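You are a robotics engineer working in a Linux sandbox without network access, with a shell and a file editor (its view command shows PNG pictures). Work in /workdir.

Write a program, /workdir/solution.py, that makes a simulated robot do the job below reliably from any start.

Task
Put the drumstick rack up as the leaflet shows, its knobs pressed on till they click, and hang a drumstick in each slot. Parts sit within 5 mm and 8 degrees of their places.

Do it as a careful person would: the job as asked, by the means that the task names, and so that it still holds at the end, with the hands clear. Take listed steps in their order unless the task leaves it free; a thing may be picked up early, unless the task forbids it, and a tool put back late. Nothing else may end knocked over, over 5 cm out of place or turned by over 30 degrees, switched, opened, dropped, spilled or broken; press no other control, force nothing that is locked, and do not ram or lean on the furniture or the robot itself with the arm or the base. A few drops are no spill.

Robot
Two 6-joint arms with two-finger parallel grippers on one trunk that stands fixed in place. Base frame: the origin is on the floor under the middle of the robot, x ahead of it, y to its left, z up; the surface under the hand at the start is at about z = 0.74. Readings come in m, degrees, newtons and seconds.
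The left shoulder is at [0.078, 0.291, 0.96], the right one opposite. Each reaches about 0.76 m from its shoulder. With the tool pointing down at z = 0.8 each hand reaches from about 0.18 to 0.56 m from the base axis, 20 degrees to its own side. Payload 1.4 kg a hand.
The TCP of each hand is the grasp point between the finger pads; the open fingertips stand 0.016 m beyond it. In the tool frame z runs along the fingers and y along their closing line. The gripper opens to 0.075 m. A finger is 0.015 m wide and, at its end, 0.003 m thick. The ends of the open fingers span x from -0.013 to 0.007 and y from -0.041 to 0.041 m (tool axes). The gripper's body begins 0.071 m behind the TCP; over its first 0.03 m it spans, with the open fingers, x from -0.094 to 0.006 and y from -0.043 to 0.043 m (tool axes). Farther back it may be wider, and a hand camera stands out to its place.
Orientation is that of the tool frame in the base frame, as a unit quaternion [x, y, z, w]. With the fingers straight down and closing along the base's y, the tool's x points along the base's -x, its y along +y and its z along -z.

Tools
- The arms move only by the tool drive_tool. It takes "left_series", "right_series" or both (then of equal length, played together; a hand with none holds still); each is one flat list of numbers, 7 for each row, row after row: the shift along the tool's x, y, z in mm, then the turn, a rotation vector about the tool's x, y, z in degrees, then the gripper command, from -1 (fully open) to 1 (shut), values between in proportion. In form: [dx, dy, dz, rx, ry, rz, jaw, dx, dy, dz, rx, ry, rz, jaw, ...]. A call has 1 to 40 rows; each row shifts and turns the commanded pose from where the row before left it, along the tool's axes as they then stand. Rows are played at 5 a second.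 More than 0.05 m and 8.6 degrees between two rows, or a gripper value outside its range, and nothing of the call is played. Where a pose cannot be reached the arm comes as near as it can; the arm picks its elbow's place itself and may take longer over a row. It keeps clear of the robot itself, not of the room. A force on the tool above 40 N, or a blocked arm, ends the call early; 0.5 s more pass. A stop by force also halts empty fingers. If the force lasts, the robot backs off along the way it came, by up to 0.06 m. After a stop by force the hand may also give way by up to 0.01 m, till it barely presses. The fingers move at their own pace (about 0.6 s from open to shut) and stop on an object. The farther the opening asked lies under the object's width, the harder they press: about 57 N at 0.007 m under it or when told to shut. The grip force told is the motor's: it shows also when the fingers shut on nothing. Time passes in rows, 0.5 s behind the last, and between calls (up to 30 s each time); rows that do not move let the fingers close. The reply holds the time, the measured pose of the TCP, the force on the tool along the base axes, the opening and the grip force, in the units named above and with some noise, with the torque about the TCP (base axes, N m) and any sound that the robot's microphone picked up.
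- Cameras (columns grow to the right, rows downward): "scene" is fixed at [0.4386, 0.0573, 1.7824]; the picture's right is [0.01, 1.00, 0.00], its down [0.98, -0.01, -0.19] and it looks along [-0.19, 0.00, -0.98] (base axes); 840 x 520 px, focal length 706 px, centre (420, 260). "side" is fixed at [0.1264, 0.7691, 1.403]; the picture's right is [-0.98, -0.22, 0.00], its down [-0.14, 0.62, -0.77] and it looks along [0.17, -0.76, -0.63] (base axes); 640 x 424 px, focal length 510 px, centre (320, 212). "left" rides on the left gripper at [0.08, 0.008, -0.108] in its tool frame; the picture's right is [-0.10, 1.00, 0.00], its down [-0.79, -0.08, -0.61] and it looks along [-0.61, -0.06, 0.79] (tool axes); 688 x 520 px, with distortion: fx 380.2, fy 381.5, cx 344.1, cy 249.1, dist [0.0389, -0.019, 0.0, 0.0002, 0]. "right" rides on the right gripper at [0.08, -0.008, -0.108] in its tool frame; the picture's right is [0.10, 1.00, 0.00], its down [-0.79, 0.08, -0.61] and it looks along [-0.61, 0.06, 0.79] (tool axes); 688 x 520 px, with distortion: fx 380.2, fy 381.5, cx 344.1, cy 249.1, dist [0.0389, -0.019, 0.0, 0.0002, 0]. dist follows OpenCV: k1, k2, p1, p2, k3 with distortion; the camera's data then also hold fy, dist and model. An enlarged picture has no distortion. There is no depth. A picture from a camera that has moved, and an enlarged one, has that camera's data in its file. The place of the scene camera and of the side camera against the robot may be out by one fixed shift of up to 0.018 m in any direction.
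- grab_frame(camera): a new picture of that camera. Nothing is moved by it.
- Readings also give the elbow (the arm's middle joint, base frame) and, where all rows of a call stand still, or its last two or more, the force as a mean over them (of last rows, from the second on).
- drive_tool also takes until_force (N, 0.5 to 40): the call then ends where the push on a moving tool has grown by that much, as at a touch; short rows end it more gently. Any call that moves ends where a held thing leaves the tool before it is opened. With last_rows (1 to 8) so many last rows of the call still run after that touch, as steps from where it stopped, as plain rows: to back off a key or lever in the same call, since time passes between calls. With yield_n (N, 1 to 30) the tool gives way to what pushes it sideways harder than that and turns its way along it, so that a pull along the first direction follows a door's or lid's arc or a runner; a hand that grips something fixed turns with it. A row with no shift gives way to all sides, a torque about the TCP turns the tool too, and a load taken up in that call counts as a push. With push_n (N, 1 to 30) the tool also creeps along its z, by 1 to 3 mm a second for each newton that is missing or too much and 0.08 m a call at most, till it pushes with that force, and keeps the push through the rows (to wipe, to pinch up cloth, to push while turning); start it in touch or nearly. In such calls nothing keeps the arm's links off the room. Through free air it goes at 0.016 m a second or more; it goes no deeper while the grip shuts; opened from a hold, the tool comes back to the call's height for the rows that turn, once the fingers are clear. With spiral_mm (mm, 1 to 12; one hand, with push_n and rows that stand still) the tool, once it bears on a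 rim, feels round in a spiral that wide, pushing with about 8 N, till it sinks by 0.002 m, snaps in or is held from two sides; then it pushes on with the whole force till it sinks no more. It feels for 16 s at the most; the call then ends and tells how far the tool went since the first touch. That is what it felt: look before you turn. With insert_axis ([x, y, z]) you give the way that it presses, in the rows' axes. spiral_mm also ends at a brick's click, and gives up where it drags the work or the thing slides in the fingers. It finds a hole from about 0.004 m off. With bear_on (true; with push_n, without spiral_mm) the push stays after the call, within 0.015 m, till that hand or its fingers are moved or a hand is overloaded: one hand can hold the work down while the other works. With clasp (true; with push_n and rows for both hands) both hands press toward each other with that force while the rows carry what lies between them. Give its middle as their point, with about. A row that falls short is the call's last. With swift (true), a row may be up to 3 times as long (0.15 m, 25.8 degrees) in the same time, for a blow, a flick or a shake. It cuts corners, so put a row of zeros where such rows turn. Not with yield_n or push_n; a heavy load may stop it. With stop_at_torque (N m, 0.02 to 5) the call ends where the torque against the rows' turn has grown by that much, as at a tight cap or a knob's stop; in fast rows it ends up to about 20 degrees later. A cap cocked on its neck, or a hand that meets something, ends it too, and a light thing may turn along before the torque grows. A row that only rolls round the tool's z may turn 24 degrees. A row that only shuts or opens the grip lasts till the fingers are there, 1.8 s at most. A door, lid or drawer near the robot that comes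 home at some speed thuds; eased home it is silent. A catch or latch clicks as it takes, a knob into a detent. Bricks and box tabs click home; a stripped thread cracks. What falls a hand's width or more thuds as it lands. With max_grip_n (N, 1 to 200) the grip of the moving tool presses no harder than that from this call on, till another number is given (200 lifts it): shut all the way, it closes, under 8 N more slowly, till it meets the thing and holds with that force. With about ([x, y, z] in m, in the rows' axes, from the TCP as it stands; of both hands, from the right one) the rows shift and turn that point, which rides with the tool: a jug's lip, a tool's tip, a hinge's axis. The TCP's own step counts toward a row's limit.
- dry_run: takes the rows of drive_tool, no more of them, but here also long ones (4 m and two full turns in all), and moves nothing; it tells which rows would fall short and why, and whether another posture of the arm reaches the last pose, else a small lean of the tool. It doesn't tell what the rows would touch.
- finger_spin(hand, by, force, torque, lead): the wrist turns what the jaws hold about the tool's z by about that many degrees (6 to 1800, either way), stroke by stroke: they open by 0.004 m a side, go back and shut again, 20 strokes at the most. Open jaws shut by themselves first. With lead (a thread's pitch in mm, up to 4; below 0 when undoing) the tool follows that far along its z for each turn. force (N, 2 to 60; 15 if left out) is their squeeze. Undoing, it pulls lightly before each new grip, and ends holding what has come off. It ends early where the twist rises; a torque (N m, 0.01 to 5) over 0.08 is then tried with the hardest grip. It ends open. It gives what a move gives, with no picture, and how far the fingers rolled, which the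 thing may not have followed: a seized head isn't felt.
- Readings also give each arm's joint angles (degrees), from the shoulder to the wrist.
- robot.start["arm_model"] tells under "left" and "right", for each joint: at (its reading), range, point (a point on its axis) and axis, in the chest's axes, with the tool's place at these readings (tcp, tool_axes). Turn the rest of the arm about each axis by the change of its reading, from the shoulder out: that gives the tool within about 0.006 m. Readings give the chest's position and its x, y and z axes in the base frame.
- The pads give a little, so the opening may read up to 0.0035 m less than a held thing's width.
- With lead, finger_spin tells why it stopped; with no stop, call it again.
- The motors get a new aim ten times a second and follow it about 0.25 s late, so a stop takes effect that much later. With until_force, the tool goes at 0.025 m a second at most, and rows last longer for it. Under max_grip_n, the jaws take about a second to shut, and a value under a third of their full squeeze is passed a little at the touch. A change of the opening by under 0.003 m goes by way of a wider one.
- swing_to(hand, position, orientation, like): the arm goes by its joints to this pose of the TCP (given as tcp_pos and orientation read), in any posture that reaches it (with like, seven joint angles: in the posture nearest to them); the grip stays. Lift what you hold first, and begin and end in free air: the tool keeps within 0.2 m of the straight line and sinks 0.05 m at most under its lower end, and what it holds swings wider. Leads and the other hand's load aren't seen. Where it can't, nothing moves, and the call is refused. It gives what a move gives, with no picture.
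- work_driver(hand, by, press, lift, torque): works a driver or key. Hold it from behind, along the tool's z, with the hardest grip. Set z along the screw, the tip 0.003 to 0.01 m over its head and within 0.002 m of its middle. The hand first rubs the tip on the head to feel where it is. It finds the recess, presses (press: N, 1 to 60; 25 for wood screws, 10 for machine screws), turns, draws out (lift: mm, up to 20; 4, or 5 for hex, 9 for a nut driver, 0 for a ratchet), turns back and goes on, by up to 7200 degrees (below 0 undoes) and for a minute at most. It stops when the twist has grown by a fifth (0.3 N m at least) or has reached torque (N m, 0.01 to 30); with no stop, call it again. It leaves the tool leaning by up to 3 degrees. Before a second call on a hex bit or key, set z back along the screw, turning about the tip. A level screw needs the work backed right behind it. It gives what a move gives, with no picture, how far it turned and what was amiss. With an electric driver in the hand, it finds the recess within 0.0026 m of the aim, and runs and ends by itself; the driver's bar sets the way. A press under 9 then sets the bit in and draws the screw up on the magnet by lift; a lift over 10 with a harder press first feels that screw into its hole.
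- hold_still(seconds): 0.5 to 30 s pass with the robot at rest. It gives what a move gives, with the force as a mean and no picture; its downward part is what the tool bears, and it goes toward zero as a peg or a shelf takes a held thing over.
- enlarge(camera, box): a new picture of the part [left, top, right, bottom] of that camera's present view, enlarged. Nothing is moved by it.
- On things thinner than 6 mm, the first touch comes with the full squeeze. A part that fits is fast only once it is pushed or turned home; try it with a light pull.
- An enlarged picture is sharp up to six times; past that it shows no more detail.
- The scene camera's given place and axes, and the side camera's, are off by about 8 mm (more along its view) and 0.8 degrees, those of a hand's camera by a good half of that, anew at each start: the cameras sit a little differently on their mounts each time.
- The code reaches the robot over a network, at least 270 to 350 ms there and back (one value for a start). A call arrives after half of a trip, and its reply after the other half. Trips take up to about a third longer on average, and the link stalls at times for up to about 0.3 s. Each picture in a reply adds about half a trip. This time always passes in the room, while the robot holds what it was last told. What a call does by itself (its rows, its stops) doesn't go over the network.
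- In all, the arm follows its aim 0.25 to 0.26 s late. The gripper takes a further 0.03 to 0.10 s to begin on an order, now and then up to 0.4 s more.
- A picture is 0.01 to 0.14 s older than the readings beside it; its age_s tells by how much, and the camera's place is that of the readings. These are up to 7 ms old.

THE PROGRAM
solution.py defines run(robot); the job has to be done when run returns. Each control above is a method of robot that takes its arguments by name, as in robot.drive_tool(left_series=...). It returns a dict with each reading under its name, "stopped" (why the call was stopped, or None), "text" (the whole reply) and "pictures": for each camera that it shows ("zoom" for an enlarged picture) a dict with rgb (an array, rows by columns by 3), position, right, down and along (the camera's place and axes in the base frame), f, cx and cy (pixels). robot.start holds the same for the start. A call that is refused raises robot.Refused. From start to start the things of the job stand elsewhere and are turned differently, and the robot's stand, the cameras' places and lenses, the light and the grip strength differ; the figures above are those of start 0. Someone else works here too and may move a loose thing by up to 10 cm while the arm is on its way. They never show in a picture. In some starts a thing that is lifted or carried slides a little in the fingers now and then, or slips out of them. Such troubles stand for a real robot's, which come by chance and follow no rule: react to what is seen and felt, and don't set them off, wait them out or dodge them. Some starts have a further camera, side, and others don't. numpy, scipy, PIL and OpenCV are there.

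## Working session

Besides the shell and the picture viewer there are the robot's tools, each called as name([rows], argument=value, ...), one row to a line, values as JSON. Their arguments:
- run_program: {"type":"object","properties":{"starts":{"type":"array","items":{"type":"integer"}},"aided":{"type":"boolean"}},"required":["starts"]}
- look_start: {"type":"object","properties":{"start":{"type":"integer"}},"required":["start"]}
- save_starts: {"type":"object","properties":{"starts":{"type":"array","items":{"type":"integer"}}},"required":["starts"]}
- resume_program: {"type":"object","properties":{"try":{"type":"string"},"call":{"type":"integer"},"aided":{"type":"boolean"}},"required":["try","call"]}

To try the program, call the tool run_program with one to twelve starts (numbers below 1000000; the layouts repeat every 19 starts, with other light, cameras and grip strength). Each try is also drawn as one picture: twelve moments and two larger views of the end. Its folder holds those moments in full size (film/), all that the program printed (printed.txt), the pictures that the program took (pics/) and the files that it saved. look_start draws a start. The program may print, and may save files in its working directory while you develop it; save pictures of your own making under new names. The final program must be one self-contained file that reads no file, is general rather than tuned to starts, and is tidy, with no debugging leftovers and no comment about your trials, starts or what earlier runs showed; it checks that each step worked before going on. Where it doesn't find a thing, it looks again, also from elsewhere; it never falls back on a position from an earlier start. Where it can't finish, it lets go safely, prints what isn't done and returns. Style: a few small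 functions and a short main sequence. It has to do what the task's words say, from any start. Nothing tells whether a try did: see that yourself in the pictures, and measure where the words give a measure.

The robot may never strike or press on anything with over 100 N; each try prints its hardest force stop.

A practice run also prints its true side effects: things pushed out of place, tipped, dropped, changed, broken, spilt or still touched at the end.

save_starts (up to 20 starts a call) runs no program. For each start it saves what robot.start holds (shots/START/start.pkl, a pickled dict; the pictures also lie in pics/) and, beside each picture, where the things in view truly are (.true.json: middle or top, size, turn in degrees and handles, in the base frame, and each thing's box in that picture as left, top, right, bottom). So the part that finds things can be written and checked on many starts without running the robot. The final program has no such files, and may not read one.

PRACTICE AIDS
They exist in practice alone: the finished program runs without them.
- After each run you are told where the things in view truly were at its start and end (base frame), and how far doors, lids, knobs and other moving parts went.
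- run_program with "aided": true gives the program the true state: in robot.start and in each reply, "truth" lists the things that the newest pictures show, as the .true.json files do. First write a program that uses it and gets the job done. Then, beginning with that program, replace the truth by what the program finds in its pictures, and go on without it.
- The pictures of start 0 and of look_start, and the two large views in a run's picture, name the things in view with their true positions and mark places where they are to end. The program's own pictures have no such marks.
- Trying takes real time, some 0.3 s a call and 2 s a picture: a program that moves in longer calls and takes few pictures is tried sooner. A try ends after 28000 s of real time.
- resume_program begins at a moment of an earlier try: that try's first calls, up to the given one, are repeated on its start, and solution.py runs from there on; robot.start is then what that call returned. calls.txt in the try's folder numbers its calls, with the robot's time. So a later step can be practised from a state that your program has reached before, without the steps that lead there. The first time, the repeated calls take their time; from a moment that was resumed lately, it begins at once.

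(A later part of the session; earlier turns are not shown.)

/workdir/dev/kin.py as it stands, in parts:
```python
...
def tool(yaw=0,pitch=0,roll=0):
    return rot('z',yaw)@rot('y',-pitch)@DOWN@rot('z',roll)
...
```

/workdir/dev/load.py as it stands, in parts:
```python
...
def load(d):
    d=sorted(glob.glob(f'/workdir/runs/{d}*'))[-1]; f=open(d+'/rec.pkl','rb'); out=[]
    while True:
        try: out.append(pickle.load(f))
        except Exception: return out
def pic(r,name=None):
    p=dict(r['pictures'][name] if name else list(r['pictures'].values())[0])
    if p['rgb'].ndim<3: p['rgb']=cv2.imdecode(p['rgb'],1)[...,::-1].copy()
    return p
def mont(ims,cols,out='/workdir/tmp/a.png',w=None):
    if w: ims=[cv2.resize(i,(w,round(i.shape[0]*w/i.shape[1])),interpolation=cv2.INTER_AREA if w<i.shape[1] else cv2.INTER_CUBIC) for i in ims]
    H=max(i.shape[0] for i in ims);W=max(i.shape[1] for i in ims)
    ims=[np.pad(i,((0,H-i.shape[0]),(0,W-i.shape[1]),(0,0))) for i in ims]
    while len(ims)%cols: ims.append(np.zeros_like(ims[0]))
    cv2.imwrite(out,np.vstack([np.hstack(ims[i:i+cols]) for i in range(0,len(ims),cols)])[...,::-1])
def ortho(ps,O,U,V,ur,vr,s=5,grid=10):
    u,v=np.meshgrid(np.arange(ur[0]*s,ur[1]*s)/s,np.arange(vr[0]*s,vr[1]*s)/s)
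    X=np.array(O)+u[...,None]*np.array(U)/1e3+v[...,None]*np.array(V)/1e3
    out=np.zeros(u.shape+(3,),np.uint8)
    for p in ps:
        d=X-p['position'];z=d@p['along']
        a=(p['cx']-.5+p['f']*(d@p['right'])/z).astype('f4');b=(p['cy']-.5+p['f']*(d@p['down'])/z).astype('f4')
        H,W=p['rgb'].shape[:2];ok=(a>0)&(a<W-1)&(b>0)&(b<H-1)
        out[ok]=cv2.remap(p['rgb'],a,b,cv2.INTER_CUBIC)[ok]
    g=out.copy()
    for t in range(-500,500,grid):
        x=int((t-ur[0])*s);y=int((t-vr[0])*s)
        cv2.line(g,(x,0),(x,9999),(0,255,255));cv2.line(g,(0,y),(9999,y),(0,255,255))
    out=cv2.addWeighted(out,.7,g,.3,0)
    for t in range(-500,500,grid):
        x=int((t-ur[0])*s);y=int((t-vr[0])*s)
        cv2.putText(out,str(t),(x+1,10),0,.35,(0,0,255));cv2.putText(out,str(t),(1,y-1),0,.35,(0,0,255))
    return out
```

View /workdir/tmp/a.png

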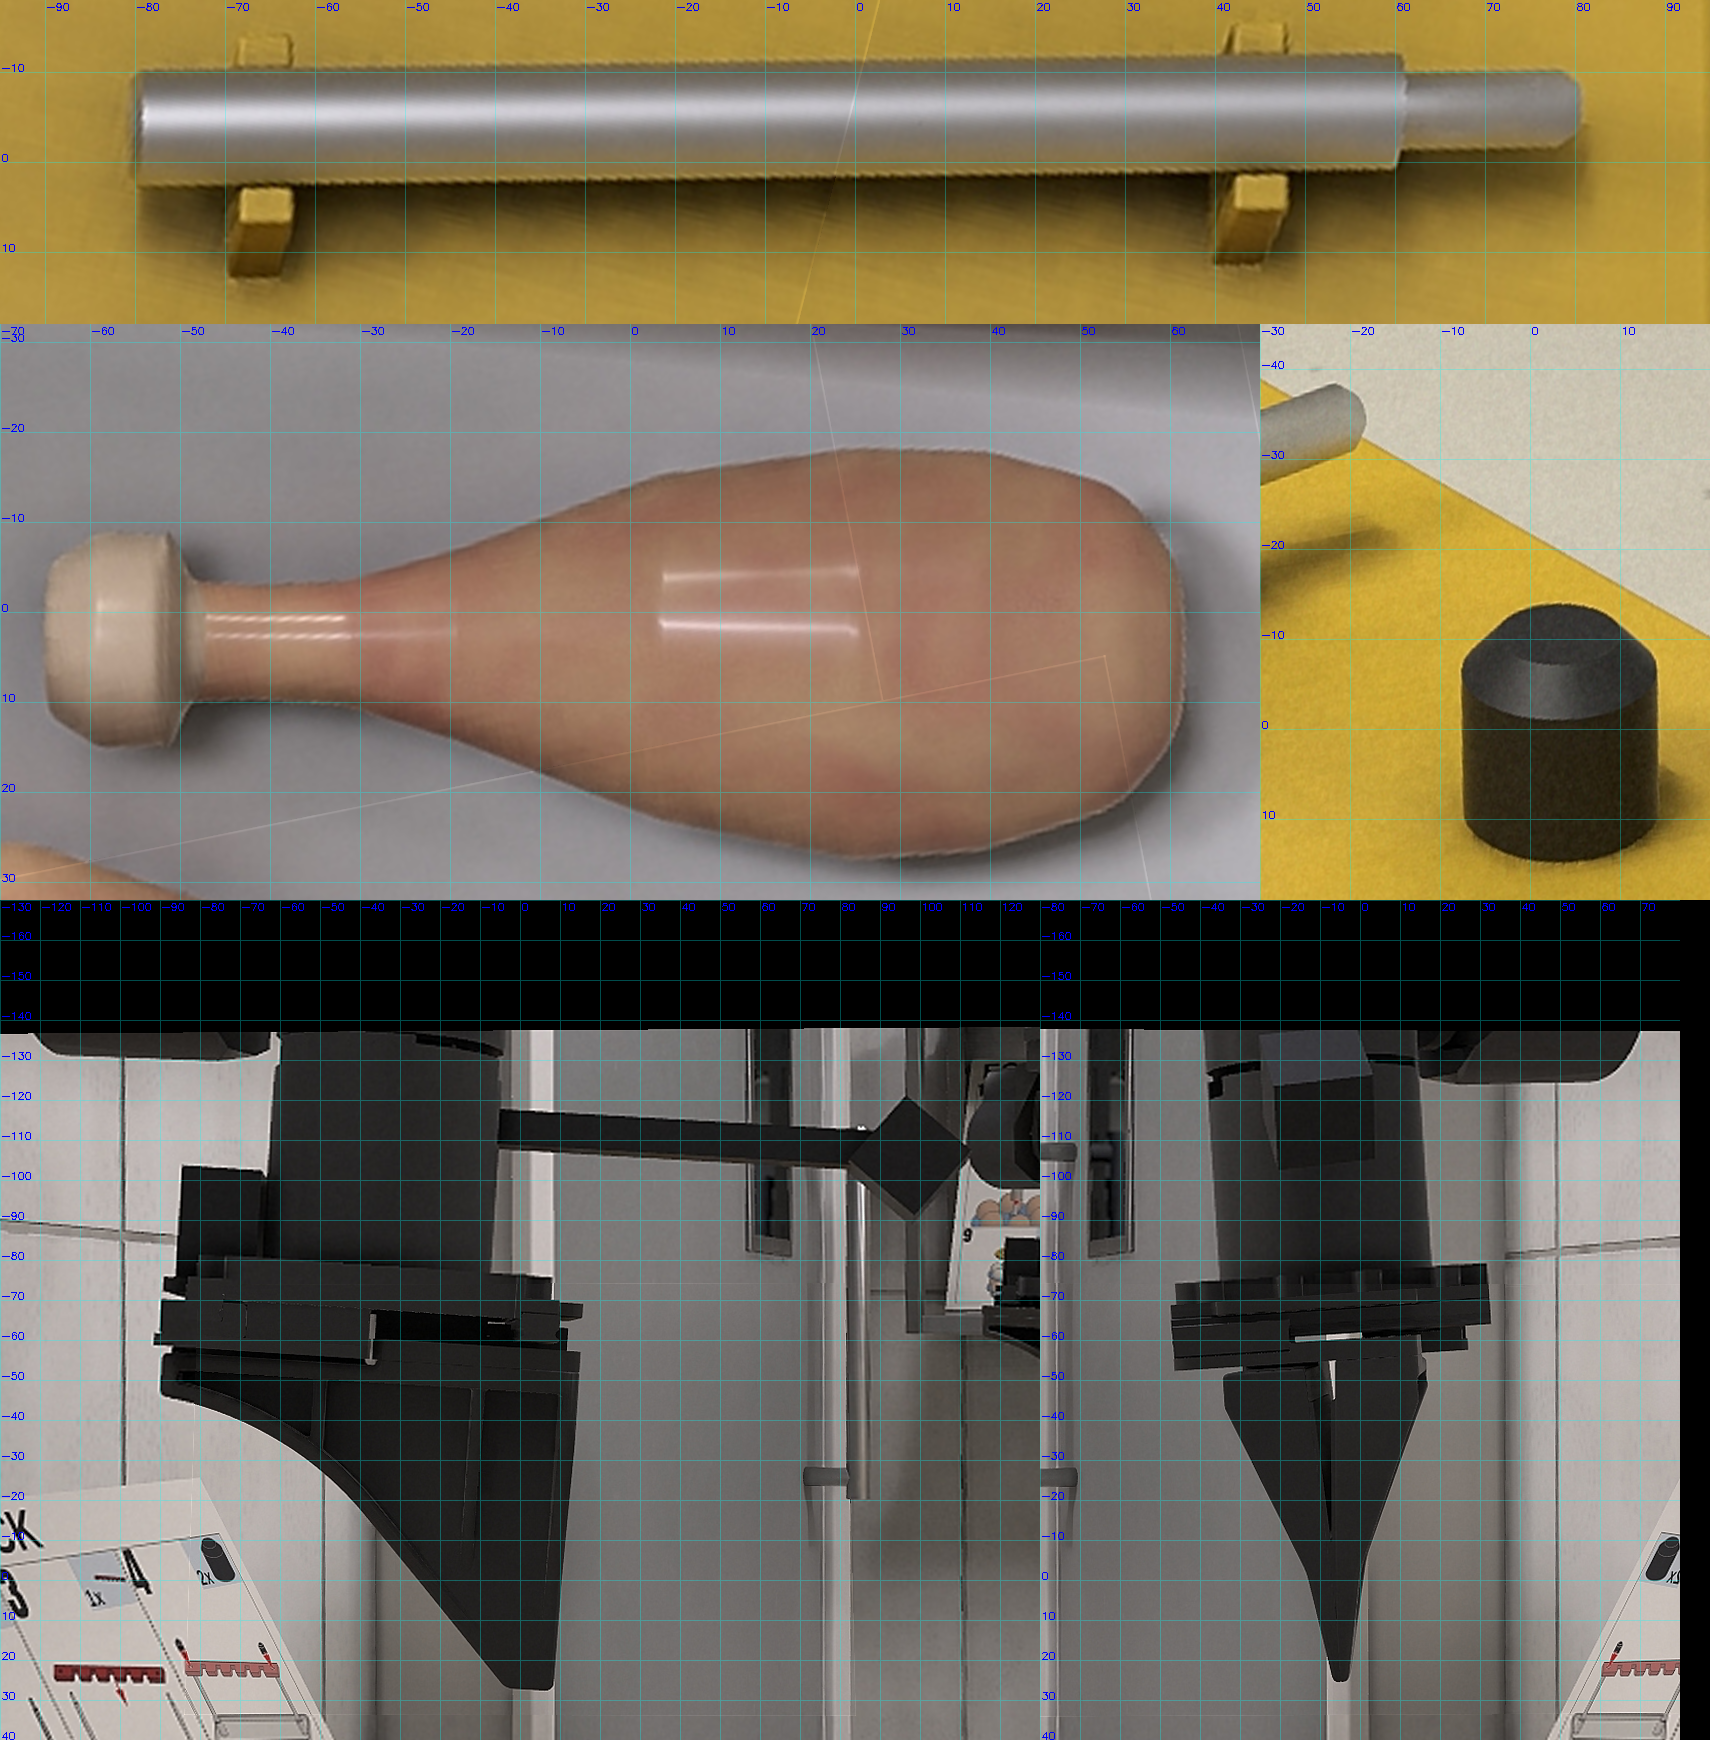

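```bash
cd /workdir; mkdir -p src; cat > src/10_geom.py <<'E'
"""Put up the drumstick rack: posts, slotted bar, knobs, then a drumstick in each slot.

The arms' readings are only roughly true, so every step is guided by the cameras: outline
models of the parts are fitted to the edges in the pictures, and each fit also refines a model
of the arms' errors. Lengths are in mm and angles in degrees; a twist is [shift, turn].
"""
import itertools

import cv2
import numpy as np
from scipy.linalg import block_diag
from scipy.spatial import cKDTree
from scipy.spatial.transform import Rotation

X, Y, Z = np.eye(3)
inv, norm = np.linalg.inv, np.linalg.norm


# ---------------------------------------------------------------- geometry

def unit(v):
    return v / (norm(v, axis=-1, keepdims=True) + 1e-12)


def shift(v):
    pose = np.eye(4)
    pose[:3, 3] = v
    return pose


def turn(v):
    pose = np.eye(4)
    pose[:3, :3] = cv2.Rodrigues(np.radians(np.array(v, float)))[0]
    return pose


def frame(origin, z, y):
    """The pose at origin with this z axis, its y axis as near to y as can be."""
    pose, x = shift(origin), unit(np.cross(y, z))
    pose[:3, :3] = np.c_[x, np.cross(unit(z), x), unit(z)]
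    return pose


def apply(pose, points):
    return np.asarray(points) @ pose[:3, :3].T + pose[:3, 3]


def nudged(pose, twist):
    """The pose shifted, and turned about its own origin, along the base axes."""
    out = turn(twist[3:]) @ pose
    out[:3, 3] = pose[:3, 3] + twist[:3]
    return out


def twist_between(start, end):
    spin = Rotation.from_matrix(end[:3, :3] @ start[:3, :3].T).as_rotvec(degrees=True)
    return np.r_[end[:3, 3] - start[:3, 3], spin]


def angle(a, b):
    return np.degrees(np.arccos(np.clip(unit(a) @ unit(b), -1, 1)))


def heading(v):
    return np.degrees(np.arctan2(v[1], v[0]))


def spread(*sigmas):
    return np.diag(np.square(sigmas, dtype=float))


def tool_pose(position, yaw=0, pitch=0, roll=0):
    """Fingers straight down, then raised by pitch toward the heading yaw."""
    return shift(position) @ turn(Z * yaw) @ turn(Y * (180 - pitch)) @ turn(Z * roll)


# ---------------------------------------------------------------- kinematics

SIDE = {"left": -1, "right": 1}
JOINT_LOW = np.array([-148, -88, 22, -88, 2, -118])
JOINT_HIGH = np.array([173, 118, 175, 88, 178, 118])


def link_poses(hand, q):
    """Turret, upper arm, forearm, wrist, hand, flange and tool."""
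    s = SIDE[hand]
    steps = [shift([60, -300 * s, 960]) @ turn(Z * s * q[0]), shift(X * 20) @ turn(Y * q[1]),
             shift(Z * 264) @ turn(Y * (q[2] - 90)), shift([245, 0, 60]) @ turn(Y * q[3]),
             shift(X * 74) @ turn(Z * s * (90 - q[4])), turn(X * s * q[5]),
             shift([166.3, 0, -44]) @ turn(Y * 90)]
    return list(itertools.accumulate(steps, np.matmul))


def joints_for(hand, tool):
    """Joint angles for a tool pose; beyond the arm's reach they leave the joints' range."""
    s = SIDE[hand]
    wrist = apply(tool, [-44, 0, -166.3]) - [60, -300 * s, 960]
    local = turn(-Z * heading(wrist)) @ tool
    dip, swing = np.arctan2(-local[2, 2], local[0, 2]), np.arcsin(np.clip(local[1, 2], -1, 1))
    rest = turn(-Z * np.degrees(swing)) @ turn(-Y * np.degrees(dip)) @ local
    out, up = norm(wrist[:2]) - 20 - 74 * np.cos(dip), wrist[2] + 74 * np.sin(dip)
    upper, fore, crank = 264, np.hypot(245, 60), np.arctan2(60, 245)
    bend = np.arccos(np.clip((out ** 2 + up ** 2 - upper ** 2 - fore ** 2) / (2 * upper * fore), -1, 1))
    lean = np.arctan2(out, up) - np.arctan2(fore * np.sin(bend), upper + fore * np.cos(bend))
    q = [lean, bend + crank, dip - lean - bend - crank + np.pi / 2, np.pi / 2 - s * swing,
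         s * np.arctan2(rest[2, 1], rest[1, 1])]
    return np.r_[s * heading(wrist), np.degrees(q)]


def joint_room(q):
    return min((q - JOINT_LOW).min(), (JOINT_HIGH - q).min())


E
cat > src/20_shapes.py <<'E'
# ---------------------------------------------------------------- shapes

class Solid:
    """A closed surface over a stack of counter-clockwise rings; slack is its outline's doubt."""

    def __init__(self, rings, colour, slack=0.3, hides=True):
        self.a = np.array(rings, float)
        self.b = np.roll(self.a, -1, axis=1)
        self.colour, self.slack, self.hides = colour, slack, hides
        self.quads = np.stack([self.a[:-1], self.b[:-1], self.b[1:], self.a[1:]], axis=2)
        self.normals = np.cross(self.b[1:] - self.a[:-1], self.a[1:] - self.b[:-1])

    def facing(self, eye):
        """Which faces an eye sees: the lower cap, each band of quads, the upper cap."""
        sides = ((eye - self.a[:-1]) * self.normals).sum(-1) > 0
        return np.vstack([eye[2] < self.a[0, :, 2], sides, eye[2] > self.a[-1, :, 2]]).astype(int)

    def outline(self, eye):
        """The silhouette's segments, running counter-clockwise as the eye sees them."""
        front = self.facing(eye)
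        sense = np.r_[np.diff(front, axis=0).ravel(), (np.roll(front, 1, axis=1) - front)[1:-1].ravel()]
        segments = np.stack([np.vstack([*self.a, *self.a[:-1]]), np.vstack([*self.b, *self.a[1:]])], axis=1)
        return np.concatenate([segments[sense > 0], segments[sense < 0, ::-1]])


def refined(rows, step=14):
    """The rows of a profile with more put between, at most step apart in the first column."""
    rows = np.array(rows, float)
    parts = [np.linspace(a, b, int((b[0] - a[0]) // step) + 1, endpoint=False) for a, b in zip(rows, rows[1:])]
    return np.vstack(parts + [rows[-1:]])


def lathe(profile, colour, centre=(0, 0), sides=28, **options):
    """A turned solid from rows (z, radius) or (z, radius along x, radius along y)."""
    t = np.linspace(0, 2 * np.pi, sides, endpoint=False)
    return Solid([np.c_[centre[0] + row[1] * np.cos(t), centre[1] + row[-1] * np.sin(t), row[0] + 0 * t]
                  for row in refined(profile)], colour, **options)


def prism(corners, low, high, colour, **options):
    return Solid([[(x, y, z) for x, y in corners] for z in (low, high)], colour, **options)


def block(rows, colour, **options):
    """A solid from rectangular sections (z, x from, x to, y from, y to)."""
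    return Solid([[(a, c, z), (b, c, z), (b, d, z), (a, d, z)] for z, a, b, c, d in refined(rows)],
                 colour, **options)


def rounded_rectangle(half_x, half_y, radius):
    corners = enumerate([(1, 1), (-1, 1), (-1, -1), (1, -1)])
    return [(sx * (half_x - radius) + radius * np.cos(t), sy * (half_y - radius) + radius * np.sin(t))
            for k, (sx, sy) in corners for t in np.linspace(k, k + 1, 5) * np.pi / 2]


BOARD_TOP = 754
POST_Y = (-150, 150)
SLOT_Y = (-106, -53, 0, 53, 106)
SOCKET_FLOOR, SOCKET_TOP = 4, 34
POST_SHOULDER, POST_LENGTH = 140, 160
BAR_THICK, KNOB_HEIGHT = 9, 20


def bar_corners():
    notch = [(-24, 13), (-16.7, 8.9), (9, 8.9), (9, -8.9), (-16.7, -8.9), (-24, -13)]
    slots = [(x, y + slot) for slot in SLOT_Y[::-1] for x, y in notch]
    return [(-24, -168), (24, -168), (24, 168), (-24, 168)] + slots


# The board's origin is on its top, a drumstick's in its knuckle, all others' on their underside.
SHAPES = {
    "board": [prism(rounded_rectangle(150, 440, 1), -14, 0, "yellow", slack=1.0, hides=False)],
    "tray": [prism(rounded_rectangle(140, 115, 16), 13, 14, "steel", slack=1.0, hides=False)],
    "pan": [prism(rounded_rectangle(60, 172.5, 13), 11, 12, "steel", slack=1.0, hides=False)]
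    + [lathe([(3, 11.8), (SOCKET_TOP, 11.8)], "steel", (0, y)) for y in POST_Y]
    + [lathe([(SOCKET_TOP - 1.2, 6.4), (SOCKET_TOP - 1.1, 6.4)], "bore", (0, y), hides=False) for y in POST_Y],
    "post": [lathe([(0, 5), (1, 6), (POST_SHOULDER, 6), (POST_SHOULDER, 4), (157.5, 4), (POST_LENGTH, 2.5)], "steel")],
    "bar": [prism(bar_corners(), 0, BAR_THICK, "red")],
    "knob": [lathe([(0, 11), (16, 11), (KNOB_HEIGHT, 7)], "black")],
    "drumstick": [lathe([(-116.7, 3.3, 4), (-115.5, 7.9, 9.5), (-112.5, 12, 14.5), (-107.5, 15, 18),
                         (-94.5, 18.4, 22.2), (-80.5, 19, 22.8), (-59, 15.8, 19), (-36, 8.8, 10.5),
                         (-24.5, 5.7, 6.8), (-18.5, 5.3, 6.3), (-8, 5.5, 6.5), (-6.5, 7.5, 7.5), (-4, 12, 12),
                         (4, 11.8, 11.8), (7.5, 9.3, 9.3), (9, 7, 7), (9.5, 5, 5)], "skin", slack=0.5)],
}
FINGER = [(-66, -94, 6, 2.5, 24), (-55, -94, 6, 2.5, 24), (-44, -68, 5.8, 1.8, 20), (-31, -50, 5.6, 0.8, 15),
          (-13, -33.4, 5.4, 0, 8), (15, -7.4, 5, 0, 2.4), (16, -5.5, 4, 0, 1.6)]
SHAPES["finger+"] = [block(FINGER, "black")]
SHAPES["finger-"] = [block([(z, a, b, -d, -c) for z, a, b, c, d in FINGER], "black")]
SHAPES["palm"] = [block([(-87, -94, 6, -43, 43), (-66, -94, 6, -43, 43)], "black"),
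                  lathe([(-200, 30), (-87, 30)], "black", (-44, 0), sides=10),
                  block([(-124, -15, 75, -15, 15), (-114, -15, 75, -15, 15)], "black"),
                  block([(-133, 73, 103, -21, 21), (-103, 73, 103, -21, 21)], "black")]


class Body:
    """Something with a pose: a part, a piece of a gripper or a camera."""

    def __init__(self, kind, pose):
        self.kind, self.pose, self.solids = kind, pose, SHAPES.get(kind, [])

    def point(self, x=0, y=0, z=0):
        return apply(self.pose, [x, y, z])

    @property
    def axis(self):
        return self.pose[:3, 2]


E
cat > src/30_vision.py <<'E'
# ---------------------------------------------------------------- pictures

def ramp(value, low, high):
    return np.clip((value - low) / (high - low), 0, 1)


def likeness(rgb, colour):
    """From 0 to 1, how much these pixels look like the named material."""
    r, g, b = np.moveaxis(rgb, -1, 0)
    total = r + g + b + 15
    red, yellow = (r - g) / total, (g - b) / total
    if colour == "yellow":
        return ramp(yellow, 0.12, 0.19) * ramp(red, 0.25, 0.18)
    if colour == "red":
        return ramp(red - yellow, 0.10, 0.20)
    if colour == "skin":
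        return ramp(red + yellow, 0.06, 0.10) * ramp(yellow, 0.19, 0.15) * ramp(red - yellow, 0.25, 0.18) * ramp(total, 110, 170)
    if colour == "black":
        return ramp(total, 330, 240) * ramp(np.abs(r - b), 45, 25)
    return ramp(yellow, 0.24, 0.14) * ramp(red, 0.14, 0.08)


def sample(image, pixels):
    """Interpolated values at an array of pixel places."""
    places = np.float32(pixels).reshape(len(pixels), -1, 2)
    values = cv2.remap(image, places, None, cv2.INTER_LINEAR, borderMode=cv2.BORDER_REPLICATE)
    return values.reshape(pixels.shape[:-1] + image.shape[2:])


def told_pose(picture):
    return frame(np.array(picture["position"]) * 1000, np.array(picture["along"]), np.array(picture["down"]))


class View:
    """An undistorted picture with its camera, and the robot's parts that stood in the way."""

    def __init__(self, picture, camera, screens=()):
        self.camera, self.screens, self.f = camera, list(screens), picture["f"]
        self.centre = np.array([picture["cx"], picture["cy"]]) - 0.5
        rgb = np.ascontiguousarray(picture["rgb"])
        self.size = np.array(rgb.shape[1::-1])
        if "dist" in picture:
            lens, ideal = (np.array([[self.f, 0, self.centre[0]], [0, fy, self.centre[1]], [0, 0, 1]])
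                           for fy in (picture["fy"], self.f))
            maps = cv2.initUndistortRectifyMap(lens, np.array(picture["dist"], float), None, ideal,
                                               rgb.shape[1::-1], cv2.CV_32FC1)
            rgb = cv2.remap(rgb, *maps, cv2.INTER_CUBIC, borderMode=cv2.BORDER_REPLICATE)
        self.rgb = cv2.GaussianBlur(np.float32(rgb), (0, 0), 0.7)

    def project(self, points):
        local = apply(inv(self.camera.pose), points)
        return self.centre + self.f * local[..., :2] / np.maximum(local[..., 2:], 1), local[..., 2]

    def rays(self, pixels):
        flat = (np.asarray(pixels) - self.centre) / self.f
        return np.concatenate([flat, np.ones_like(flat[..., :1])], -1) @ self.camera.pose[:3, :3].T

    def on_plane(self, pixels, height):
        eye, rays = self.camera.point(), self.rays(pixels)
        return eye + rays * (height - eye[2]) / np.minimum(rays[..., 2:], -1e-3)

    def holds(self, pixels, border=5):
        return ((pixels > border) & (pixels < self.size - 1 - border)).all(-1)

    def depths(self, bodies):
        """A rough depth picture of the bodies and the screens, drawn from far to near."""
        faces = []
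        for body in [*bodies, *self.screens]:
            eye = apply(inv(body.pose), self.camera.point())
            for solid in (s for s in body.solids if s.hides):
                front = solid.facing(eye) > 0
                for group in (solid.quads[front[1:-1]], solid.a[[0, -1]][front[[0, -1], 0]]):
                    pixels, depth = self.project(apply(body.pose, group))
                    ahead = (depth > 25).all(1)
                    faces += zip(depth[ahead].mean(1), np.int32(pixels[ahead].round()))
        image = np.full(self.size[::-1], 1e5, np.float32)
        for depth, corners in sorted(faces, key=lambda face: -face[0]):
            cv2.fillPoly(image, [corners], float(depth))
        return image

    def contour(self, body, solid, step=5):
        """Points along a solid's silhouette: in space, in the picture, outward normals, depths."""
        ends = apply(body.pose, solid.outline(apply(inv(body.pose), self.camera.point())))
        far = np.maximum(norm(ends - self.camera.point(), axis=2).mean(1), 50)
        across = norm(np.cross(ends[:, 1] - ends[:, 0], unit(ends.mean(1) - self.camera.point())), axis=1)
        run = np.r_[0, np.cumsum(across * self.f / far + 1e-6)]
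        step = max(step, run[-1] / 600)
        place = np.interp(np.arange(step / 2, run[-1], step), run, np.arange(len(run)))
        start, end = ends[place.astype(int)].transpose(1, 0, 2)
        points = start + (end - start) * (place % 1)[:, None]
        pixels, depth = self.project(points)
        along = unit(self.project(points + 0.1 * unit(end - start))[0] - pixels)
        keep = self.holds(pixels) & (depth > 25)
        return points[keep], pixels[keep], np.c_[-along[keep, 1], along[keep, 0]], depth[keep]

    def nearest_edges(self, pixels, normals, colour, reach):
        """How far along each normal the best edge of that material lies, and how clear it is."""
        steps = np.arange(-int(2 * reach) - 4, int(2 * reach) + 5)
        line = pixels[:, None] + steps[:, None] * normals[:, None]
        sideways = 1.5 * normals[:, None, ::-1] * [1, -1]
        profile = sum(sample(self.rgb, line + k * sideways) for k in (-1, 0, 1)) / 3
        change = (profile[:, 2:] - profile[:, :-2])[:, 1:-1]
        grey = change.mean(-1)
        strength = np.sqrt(grey ** 2 + 2 * ((change - grey[..., None]) ** 2).sum(-1))
        like = likeness(profile, colour)
        clear = strength / (strength + 20) * like[:, :-4] * (1 - 0.6 * like[:, 4:]) * (strength > 4)
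        if colour in ("black", "bore"):
            clear *= grey > 0
        before, here, after = strength[:, :-2], strength[:, 1:-1], strength[:, 2:]
        clear, steps = clear[:, 1:-1] * (here >= before) * (here > after), steps[3:-3]
        best = np.arange(len(pixels)), np.argmax(clear * np.exp(-0.5 * (steps / reach) ** 2), axis=1)
        fine = 0.5 * (after - before)[best] / np.maximum((2 * here - before - after)[best], 1e-3)
        return steps[best[1]] + np.clip(fine, -0.5, 0.5), clear[best]


def edge_terms(view, body, depths, reach):
    """For a body's visible outline: points, pixel gradients, offsets to the edges, weights, hits."""
    terms = [(np.zeros((0, 3)), np.zeros((0, 3)), [], [], [])]
    for solid in body.solids:
        points, pixels, normals, depth = view.contour(body, solid)
        if len(points):
            outside = np.int32((pixels + 3 * normals).round())
            seen = depths[outside[:, 1], outside[:, 0]] > depth - 8
            offsets, clear = view.nearest_edges(pixels, normals, solid.colour, reach)
            sigma = np.hypot(0.5, solid.slack * view.f / depth)
            weights = clear / sigma ** 2 / (1 + offsets ** 2 / (sigma ** 2 + reach ** 2 / 4)) ** 2
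            local = np.c_[normals * view.f, -((pixels - view.centre) * normals).sum(1)] / depth[:, None]
            hits = (clear > 0.08) & (np.abs(offsets) < 0.6 + 1.5 * sigma)
            terms.append([t[seen] for t in (points, local @ view.camera.pose[:3, :3].T, offsets, weights, hits)])
    return [np.concatenate(t) for t in zip(*terms)]


class Fit:
    """Moves the free bodies and cameras, given with their covariances, till the outlines match."""

    def __init__(self, views, bodies, free, others=(), reaches=(8, 5, 3, 2, 1.5, 1.5)):
        self.views, self.bodies, self.others = views, bodies, list(others)
        self.part = {body: slice(6 * k, 6 * k + 6) for k, body in enumerate(free)}
        before = {body: body.pose for body in free}
        prior = inv(block_diag(*free.values()))
        for reach in reaches:
            self.measure(reach)
            back = np.concatenate([twist_between(body.pose, before[body]) for body in free])
            self.covariance = inv(self.information + prior)
            step = self.covariance @ (self.pull + prior @ back)
            for body, part in self.part.items():
                body.pose = nudged(body.pose, step[part])

    def measure(self, reach):
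        count = 6 * len(self.part)
        self.information, self.pull, self.hits = np.zeros((count, count)), np.zeros(count), {}
        for view in self.views:
            depths = view.depths({*self.bodies, *self.others})
            for body in self.bodies:
                points, gradients, offsets, weights, self.hits[view, body] = edge_terms(view, body, depths, reach)
                rows = np.zeros((len(points), count))
                for mover, sign in ((body, 1), (view.camera, -1)):
                    if mover in self.part:
                        arms = np.radians(np.cross(points - mover.point(), gradients))
                        rows[:, self.part[mover]] = sign * np.c_[gradients, arms]
                self.information += rows.T @ (rows * weights[:, None])
                self.pull += rows.T @ (weights * offsets)

    def match(self, body, view=None):
        """The share of a body's visible outline that lies on edges; low if little is visible."""
        hits = np.concatenate([self.hits[v, body] for v in ([view] if view else self.views)])
        return hits.sum() / (len(hits) + 3)


E
cat >> dev/load.py <<'E'
def lib(*pats):
    g={}
    for f in sorted(sum([glob.glob('/workdir/src/'+p+'*.py') for p in pats or ('',)],[])): exec(compile(open(f).read(),f,'exec'),g)
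    return g
def overlay(view,bodies,k=1,others=(),crop=None):
    im=cv2.resize(np.clip(view.rgb,0,255).astype('u1'),None,fx=k,fy=k,interpolation=cv2.INTER_CUBIC)
    D=view.depths({*bodies,*others})
    for b in bodies:
        for s in b.solids:
            P,px,n,d=view.contour(b,s)
            if not len(P): continue
            o=np.int32((px+3*n).round()); seen=D[o[:,1],o[:,0]]>d-8
            off,cl=view.nearest_edges(px,n,s.colour,1.5)
            hit=(cl>.08)&(abs(off)<.6+1.5*np.hypot(.5,s.slack*view.f/d))
            for p,h in zip(px[seen],hit[seen]): cv2.circle(im,tuple(np.int32(((p+.5)*k-.5)*16)),16,(0,255,0) if h else (0,0,255),-1,cv2.LINE_AA,4)
    return im
np.set_printoptions(precision=2,suppress=True,linewidth=170)
E
cat > tmp/loc.py <<'E'
import sys,time;sys.path.insert(0,'dev')
from load import *
globals().update(lib('1','2','3'))
def rd(r,h):
    T=shift(np.array(r[h+'_tcp_pos'])*1000);T[:3,:3]=Rotation.from_quat(r[h+'_orientation']).as_matrix();return T
def coarse(view,bodies):
    # rotation search
    data=[(s.colour,)+view.contour(b,s,12) for b in bodies for s in b.solids[:1]]
    best=None
    for rng,st,d in ((7,1.0,7),(1.2,0.4,3)):
        maps={c:cv2.GaussianBlur(likeness(view.rgb,c),(0,0),d/2) for c in ('yellow','red')}
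        maps['steel']=-maps['yellow']
        g=np.arange(-rng,rng+.01,st); W=np.array(list(itertools.product(g,g,g[::2])));Rs=Rotation.from_rotvec(W,degrees=True).as_matrix()
        sc=0
        for c,P,px,n,dep in data:
            if not len(P): continue
            L=np.einsum('hji,pj->hpi',Rs,apply(inv(view.camera.pose),P)); u=view.centre+view.f*L[...,:2]/L[...,2:]
            sc=sc+(sample(maps[c],u-d*n)-sample(maps[c],u+d*n)).sum(1)
        view.camera.pose=view.camera.pose@turn(W[np.argmax(sc)])
out={}
for run in ('005_start10','005_start5'):
    R=load(run); ims=[]
    B=[Body('board',shift([370,40,754])),Body('pan',shift([420,20,754])),Body('tray',shift([370,330,754])),Body('bar',shift([275,20,762]))]+[Body('post',frame([340,y,770],X,Y)) for y in (-210,-275)]
    for k,n,a,r in R:
        if 'right_tcp_pos' in r: last=r
        if k=='grab_frame' and a['camera']!='scene':
            h=a['camera'];p=pic(r);cam=Body('camera',told_pose(p));T=rd(last,h);o=last[h+'_opening']*500
            v=View(p,cam);t=time.time();coarse(v,B[:4]);T=cam.pose@inv(told_pose(p))@T
            v.screens=[Body('finger+',T@shift(Y*o)),Body('finger-',T@shift(-Y*o)),Body('palm',T)]
            F=Fit([v],B,{cam:spread(15,15,15,4,4,4)},reaches=(16,12,8,5,3,2,1.5,1.5))
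            q=np.delete(last[h+'_joint angles'],2)
            print(n,h[0],q.round(),twist_between(told_pose(p),cam.pose),np.sqrt(np.diag(F.covariance)).max().round(2),np.array([F.match(b) for b in B[:4]]),'%.1f'%(time.time()-t))
            out.setdefault((run,h),[]).append((n,q,told_pose(p),cam.pose,rd(last,h),o))
            ims.append(overlay(v,B+v.screens[:2]))
pickle.dump(out,open('tmp/loc.pkl','wb'))
mont([ims[i] for i in (1,3,7,17,19,22)],3)
E
python3 tmp/loc.py | awk 'NR<=32'
```

```text
8 r [28. 11. 88. 81. 90. 28.] [-4.61  2.8  -6.09  1.12 -1.65  0.48] 0.54 [0.84 0.79 0.87 0.88] 0.2
11 r [32. 12. 98. 70. 90.  2.] [-6.03  0.87 -7.7   1.43 -1.67  0.23] 0.43 [0.83 0.74 0.69 0.86] 0.2
14 r [ 38.  22. 100.  57.  90.  38.] [-2.38  0.6  -6.19  1.29 -1.32  0.24] 0.24 [0.71 0.44 0.88 0.87] 0.2
17 r [ 26.  16. 105.  59.  90. -64.] [-7.94 -0.47 -5.22  1.27 -1.47  0.  ] 0.78 [0.83 0.53 0.44 0.76] 0.2
20 r [ 18.   8.  97.  70.  76. -71.] [-3.39 -0.37 -2.61  0.89 -1.03  0.31] 0.8 [0.46 0.74 0.84 0.92] 0.2
23 r [ 22.  22.  96.  62.  90. -98.] [-2.1  -0.56 -3.86  0.73 -0.21  0.22] 0.71 [0.76 0.72 0.18 0.88] 0.2
26 r [ 34.  -5. 129.  32.  83. -15.] [-3.01  2.   -5.36  1.05 -1.44  0.66] 0.25 [0.71 0.36 0.86 0.94] 0.2
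29 r [ 32.  -2. 148.   0.  80. -15.] [-1.2   2.57 -3.55  0.86 -1.45  0.95] 0.23 [0.36 0.63 0.67 0.9 ] 0.2
32 r [ 27.  -4. 129.  32.  81.  19.] [-2.53  2.13 -5.38  0.98 -1.83  0.64] 0.24 [0.56 0.37 0.82 0.94] 0.2
35 r [ 39.  -8. 133.  31.  85. -50.] [-3.9   1.67 -4.63  0.98 -0.96  0.79] 0.41 [0.6  0.68 0.82 0.97] 0.2
38 r [29. 35. 86. 74. 90. -1.] [-4.55  0.11 -8.48  1.68 -1.55  0.01] 0.39 [0.95 0.84 0.75 0.9 ] 0.2
41 r [32. 12. 98. 70. 90.  1.] [-5.9   0.86 -7.85  1.43 -1.65  0.26] 0.41 [0.81 0.67 0.71 0.89] 0.2
43 r [32. 13. 98. 70. 90.  2.] [-5.49  1.11 -7.6   1.37 -1.49  0.35] 0.45 [0.66 0.73 0.75 0.89] 0.2
45 r [32. 13. 98. 70. 90.  1.] [-5.55  1.15 -7.78  1.38 -1.51  0.33] 0.44 [0.55 0.78 0.85 0.9 ] 0.2
47 r [32. 12. 98. 70. 90.  2.] [-5.32  0.98 -7.57  1.37 -1.55  0.22] 0.41 [0.58 0.77 0.9  0.88] 0.2
49 r [32. 12. 98. 70. 90.  1.] [-6.14  0.99 -7.81  1.43 -1.7   0.31] 0.42 [0.83 0.7  0.69 0.89] 0.2
54 l [21.  7. 92. 80. 90. 21.] [-4.53 -3.22 -0.23  3.08  1.3   0.46] 0.53 [0.8  0.72 0.97 0.9 ] 0.2
57 l [ 25.   8. 103.  69.  90.  -4.] [-3.65  1.37  3.64  3.41  1.05  0.66] 0.45 [0.74 0.81 0.96 0.91] 0.2
60 l [ 32.  18. 107.  55.  90.  32.] [-1.99 -1.01 -2.32  3.36  0.88  0.52] 0.38 [0.73 0.47 0.84 0.85] 0.2
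63 l [ 19.  13. 109.  58.  90. -71.] [-1.48  4.66  2.48  2.94  0.79  0.85] 1.17 [0.48 0.71 0.98 0.79] 0.2
66 l [ 11.   7.  99.  72.  76. -78.] [ 3.3   6.01 -1.06  2.76  2.6   0.43] 0.61 [0.9  0.89 0.95 0.93] 0.2
69 l [  16.   20.  100.   61.   90. -103.] [ 6.59  5.42 -0.26  2.86  1.89  0.61] 0.64 [0.67 0.86 0.95 0.83] 0.2
72 l [ 26.  -9. 132.  34.  80. -22.] [-3.35  5.08 -2.01  3.07  1.56  1.37] 0.36 [0.87 0.46 0.95 0.91] 0.2
75 l [ 23.  -6. 152.   3.  75. -23.] [-1.81  3.23 -5.14  2.65  2.13  1.33] 0.24 [0.54 0.59 0.95 0.89] 0.2
78 l [ 19.  -7. 132.  34.  77.  11.] [-3.78 -2.73 -2.14  2.95  2.07  1.18] 0.31 [0.73 0.34 0.95 0.91] 0.2
81 l [ 31. -13. 137.  33.  82. -57.] [ 3.37  8.86 -5.4   2.74  1.99  1.29] 0.32 [0.66 0.77 0.87 0.96] 0.2
84 l [24. 31. 92. 71. 91. -6.] [ 5.21 -1.54  5.19  3.5   2.25 -0.34] 0.66 [0.72 0.84 0.95 0.98] 0.2
87 l [ 26.   8. 103.  69.  90.  -5.] [-3.61  1.74  3.22  3.45  1.    0.61] 0.43 [0.75 0.78 0.96 0.93] 0.2
89 l [ 26.   8. 103.  69.  90.  -5.] [-2.25  1.45  3.8   3.53  1.24  0.59] 0.45 [0.74 0.77 0.97 0.93] 0.2
91 l [ 25.   8. 103.  69.  90.  -5.] [-2.05  0.74  3.51  3.45  1.33  0.36] 0.49 [0.73 0.8  0.97 0.93] 0.2
93 l [ 25.   8. 103.  69.  90.  -5.] [-1.39  1.74  3.23  3.34  1.36  0.52] 0.5 [0.72 0.79 0.97 0.93] 0.2
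95 l [ 26.   8. 103.  69.  90.  -5.] [-3.57  1.45  3.23  3.43  1.03  0.59] 0.44 [0.75 0.78 0.96 0.93] 0.2
```

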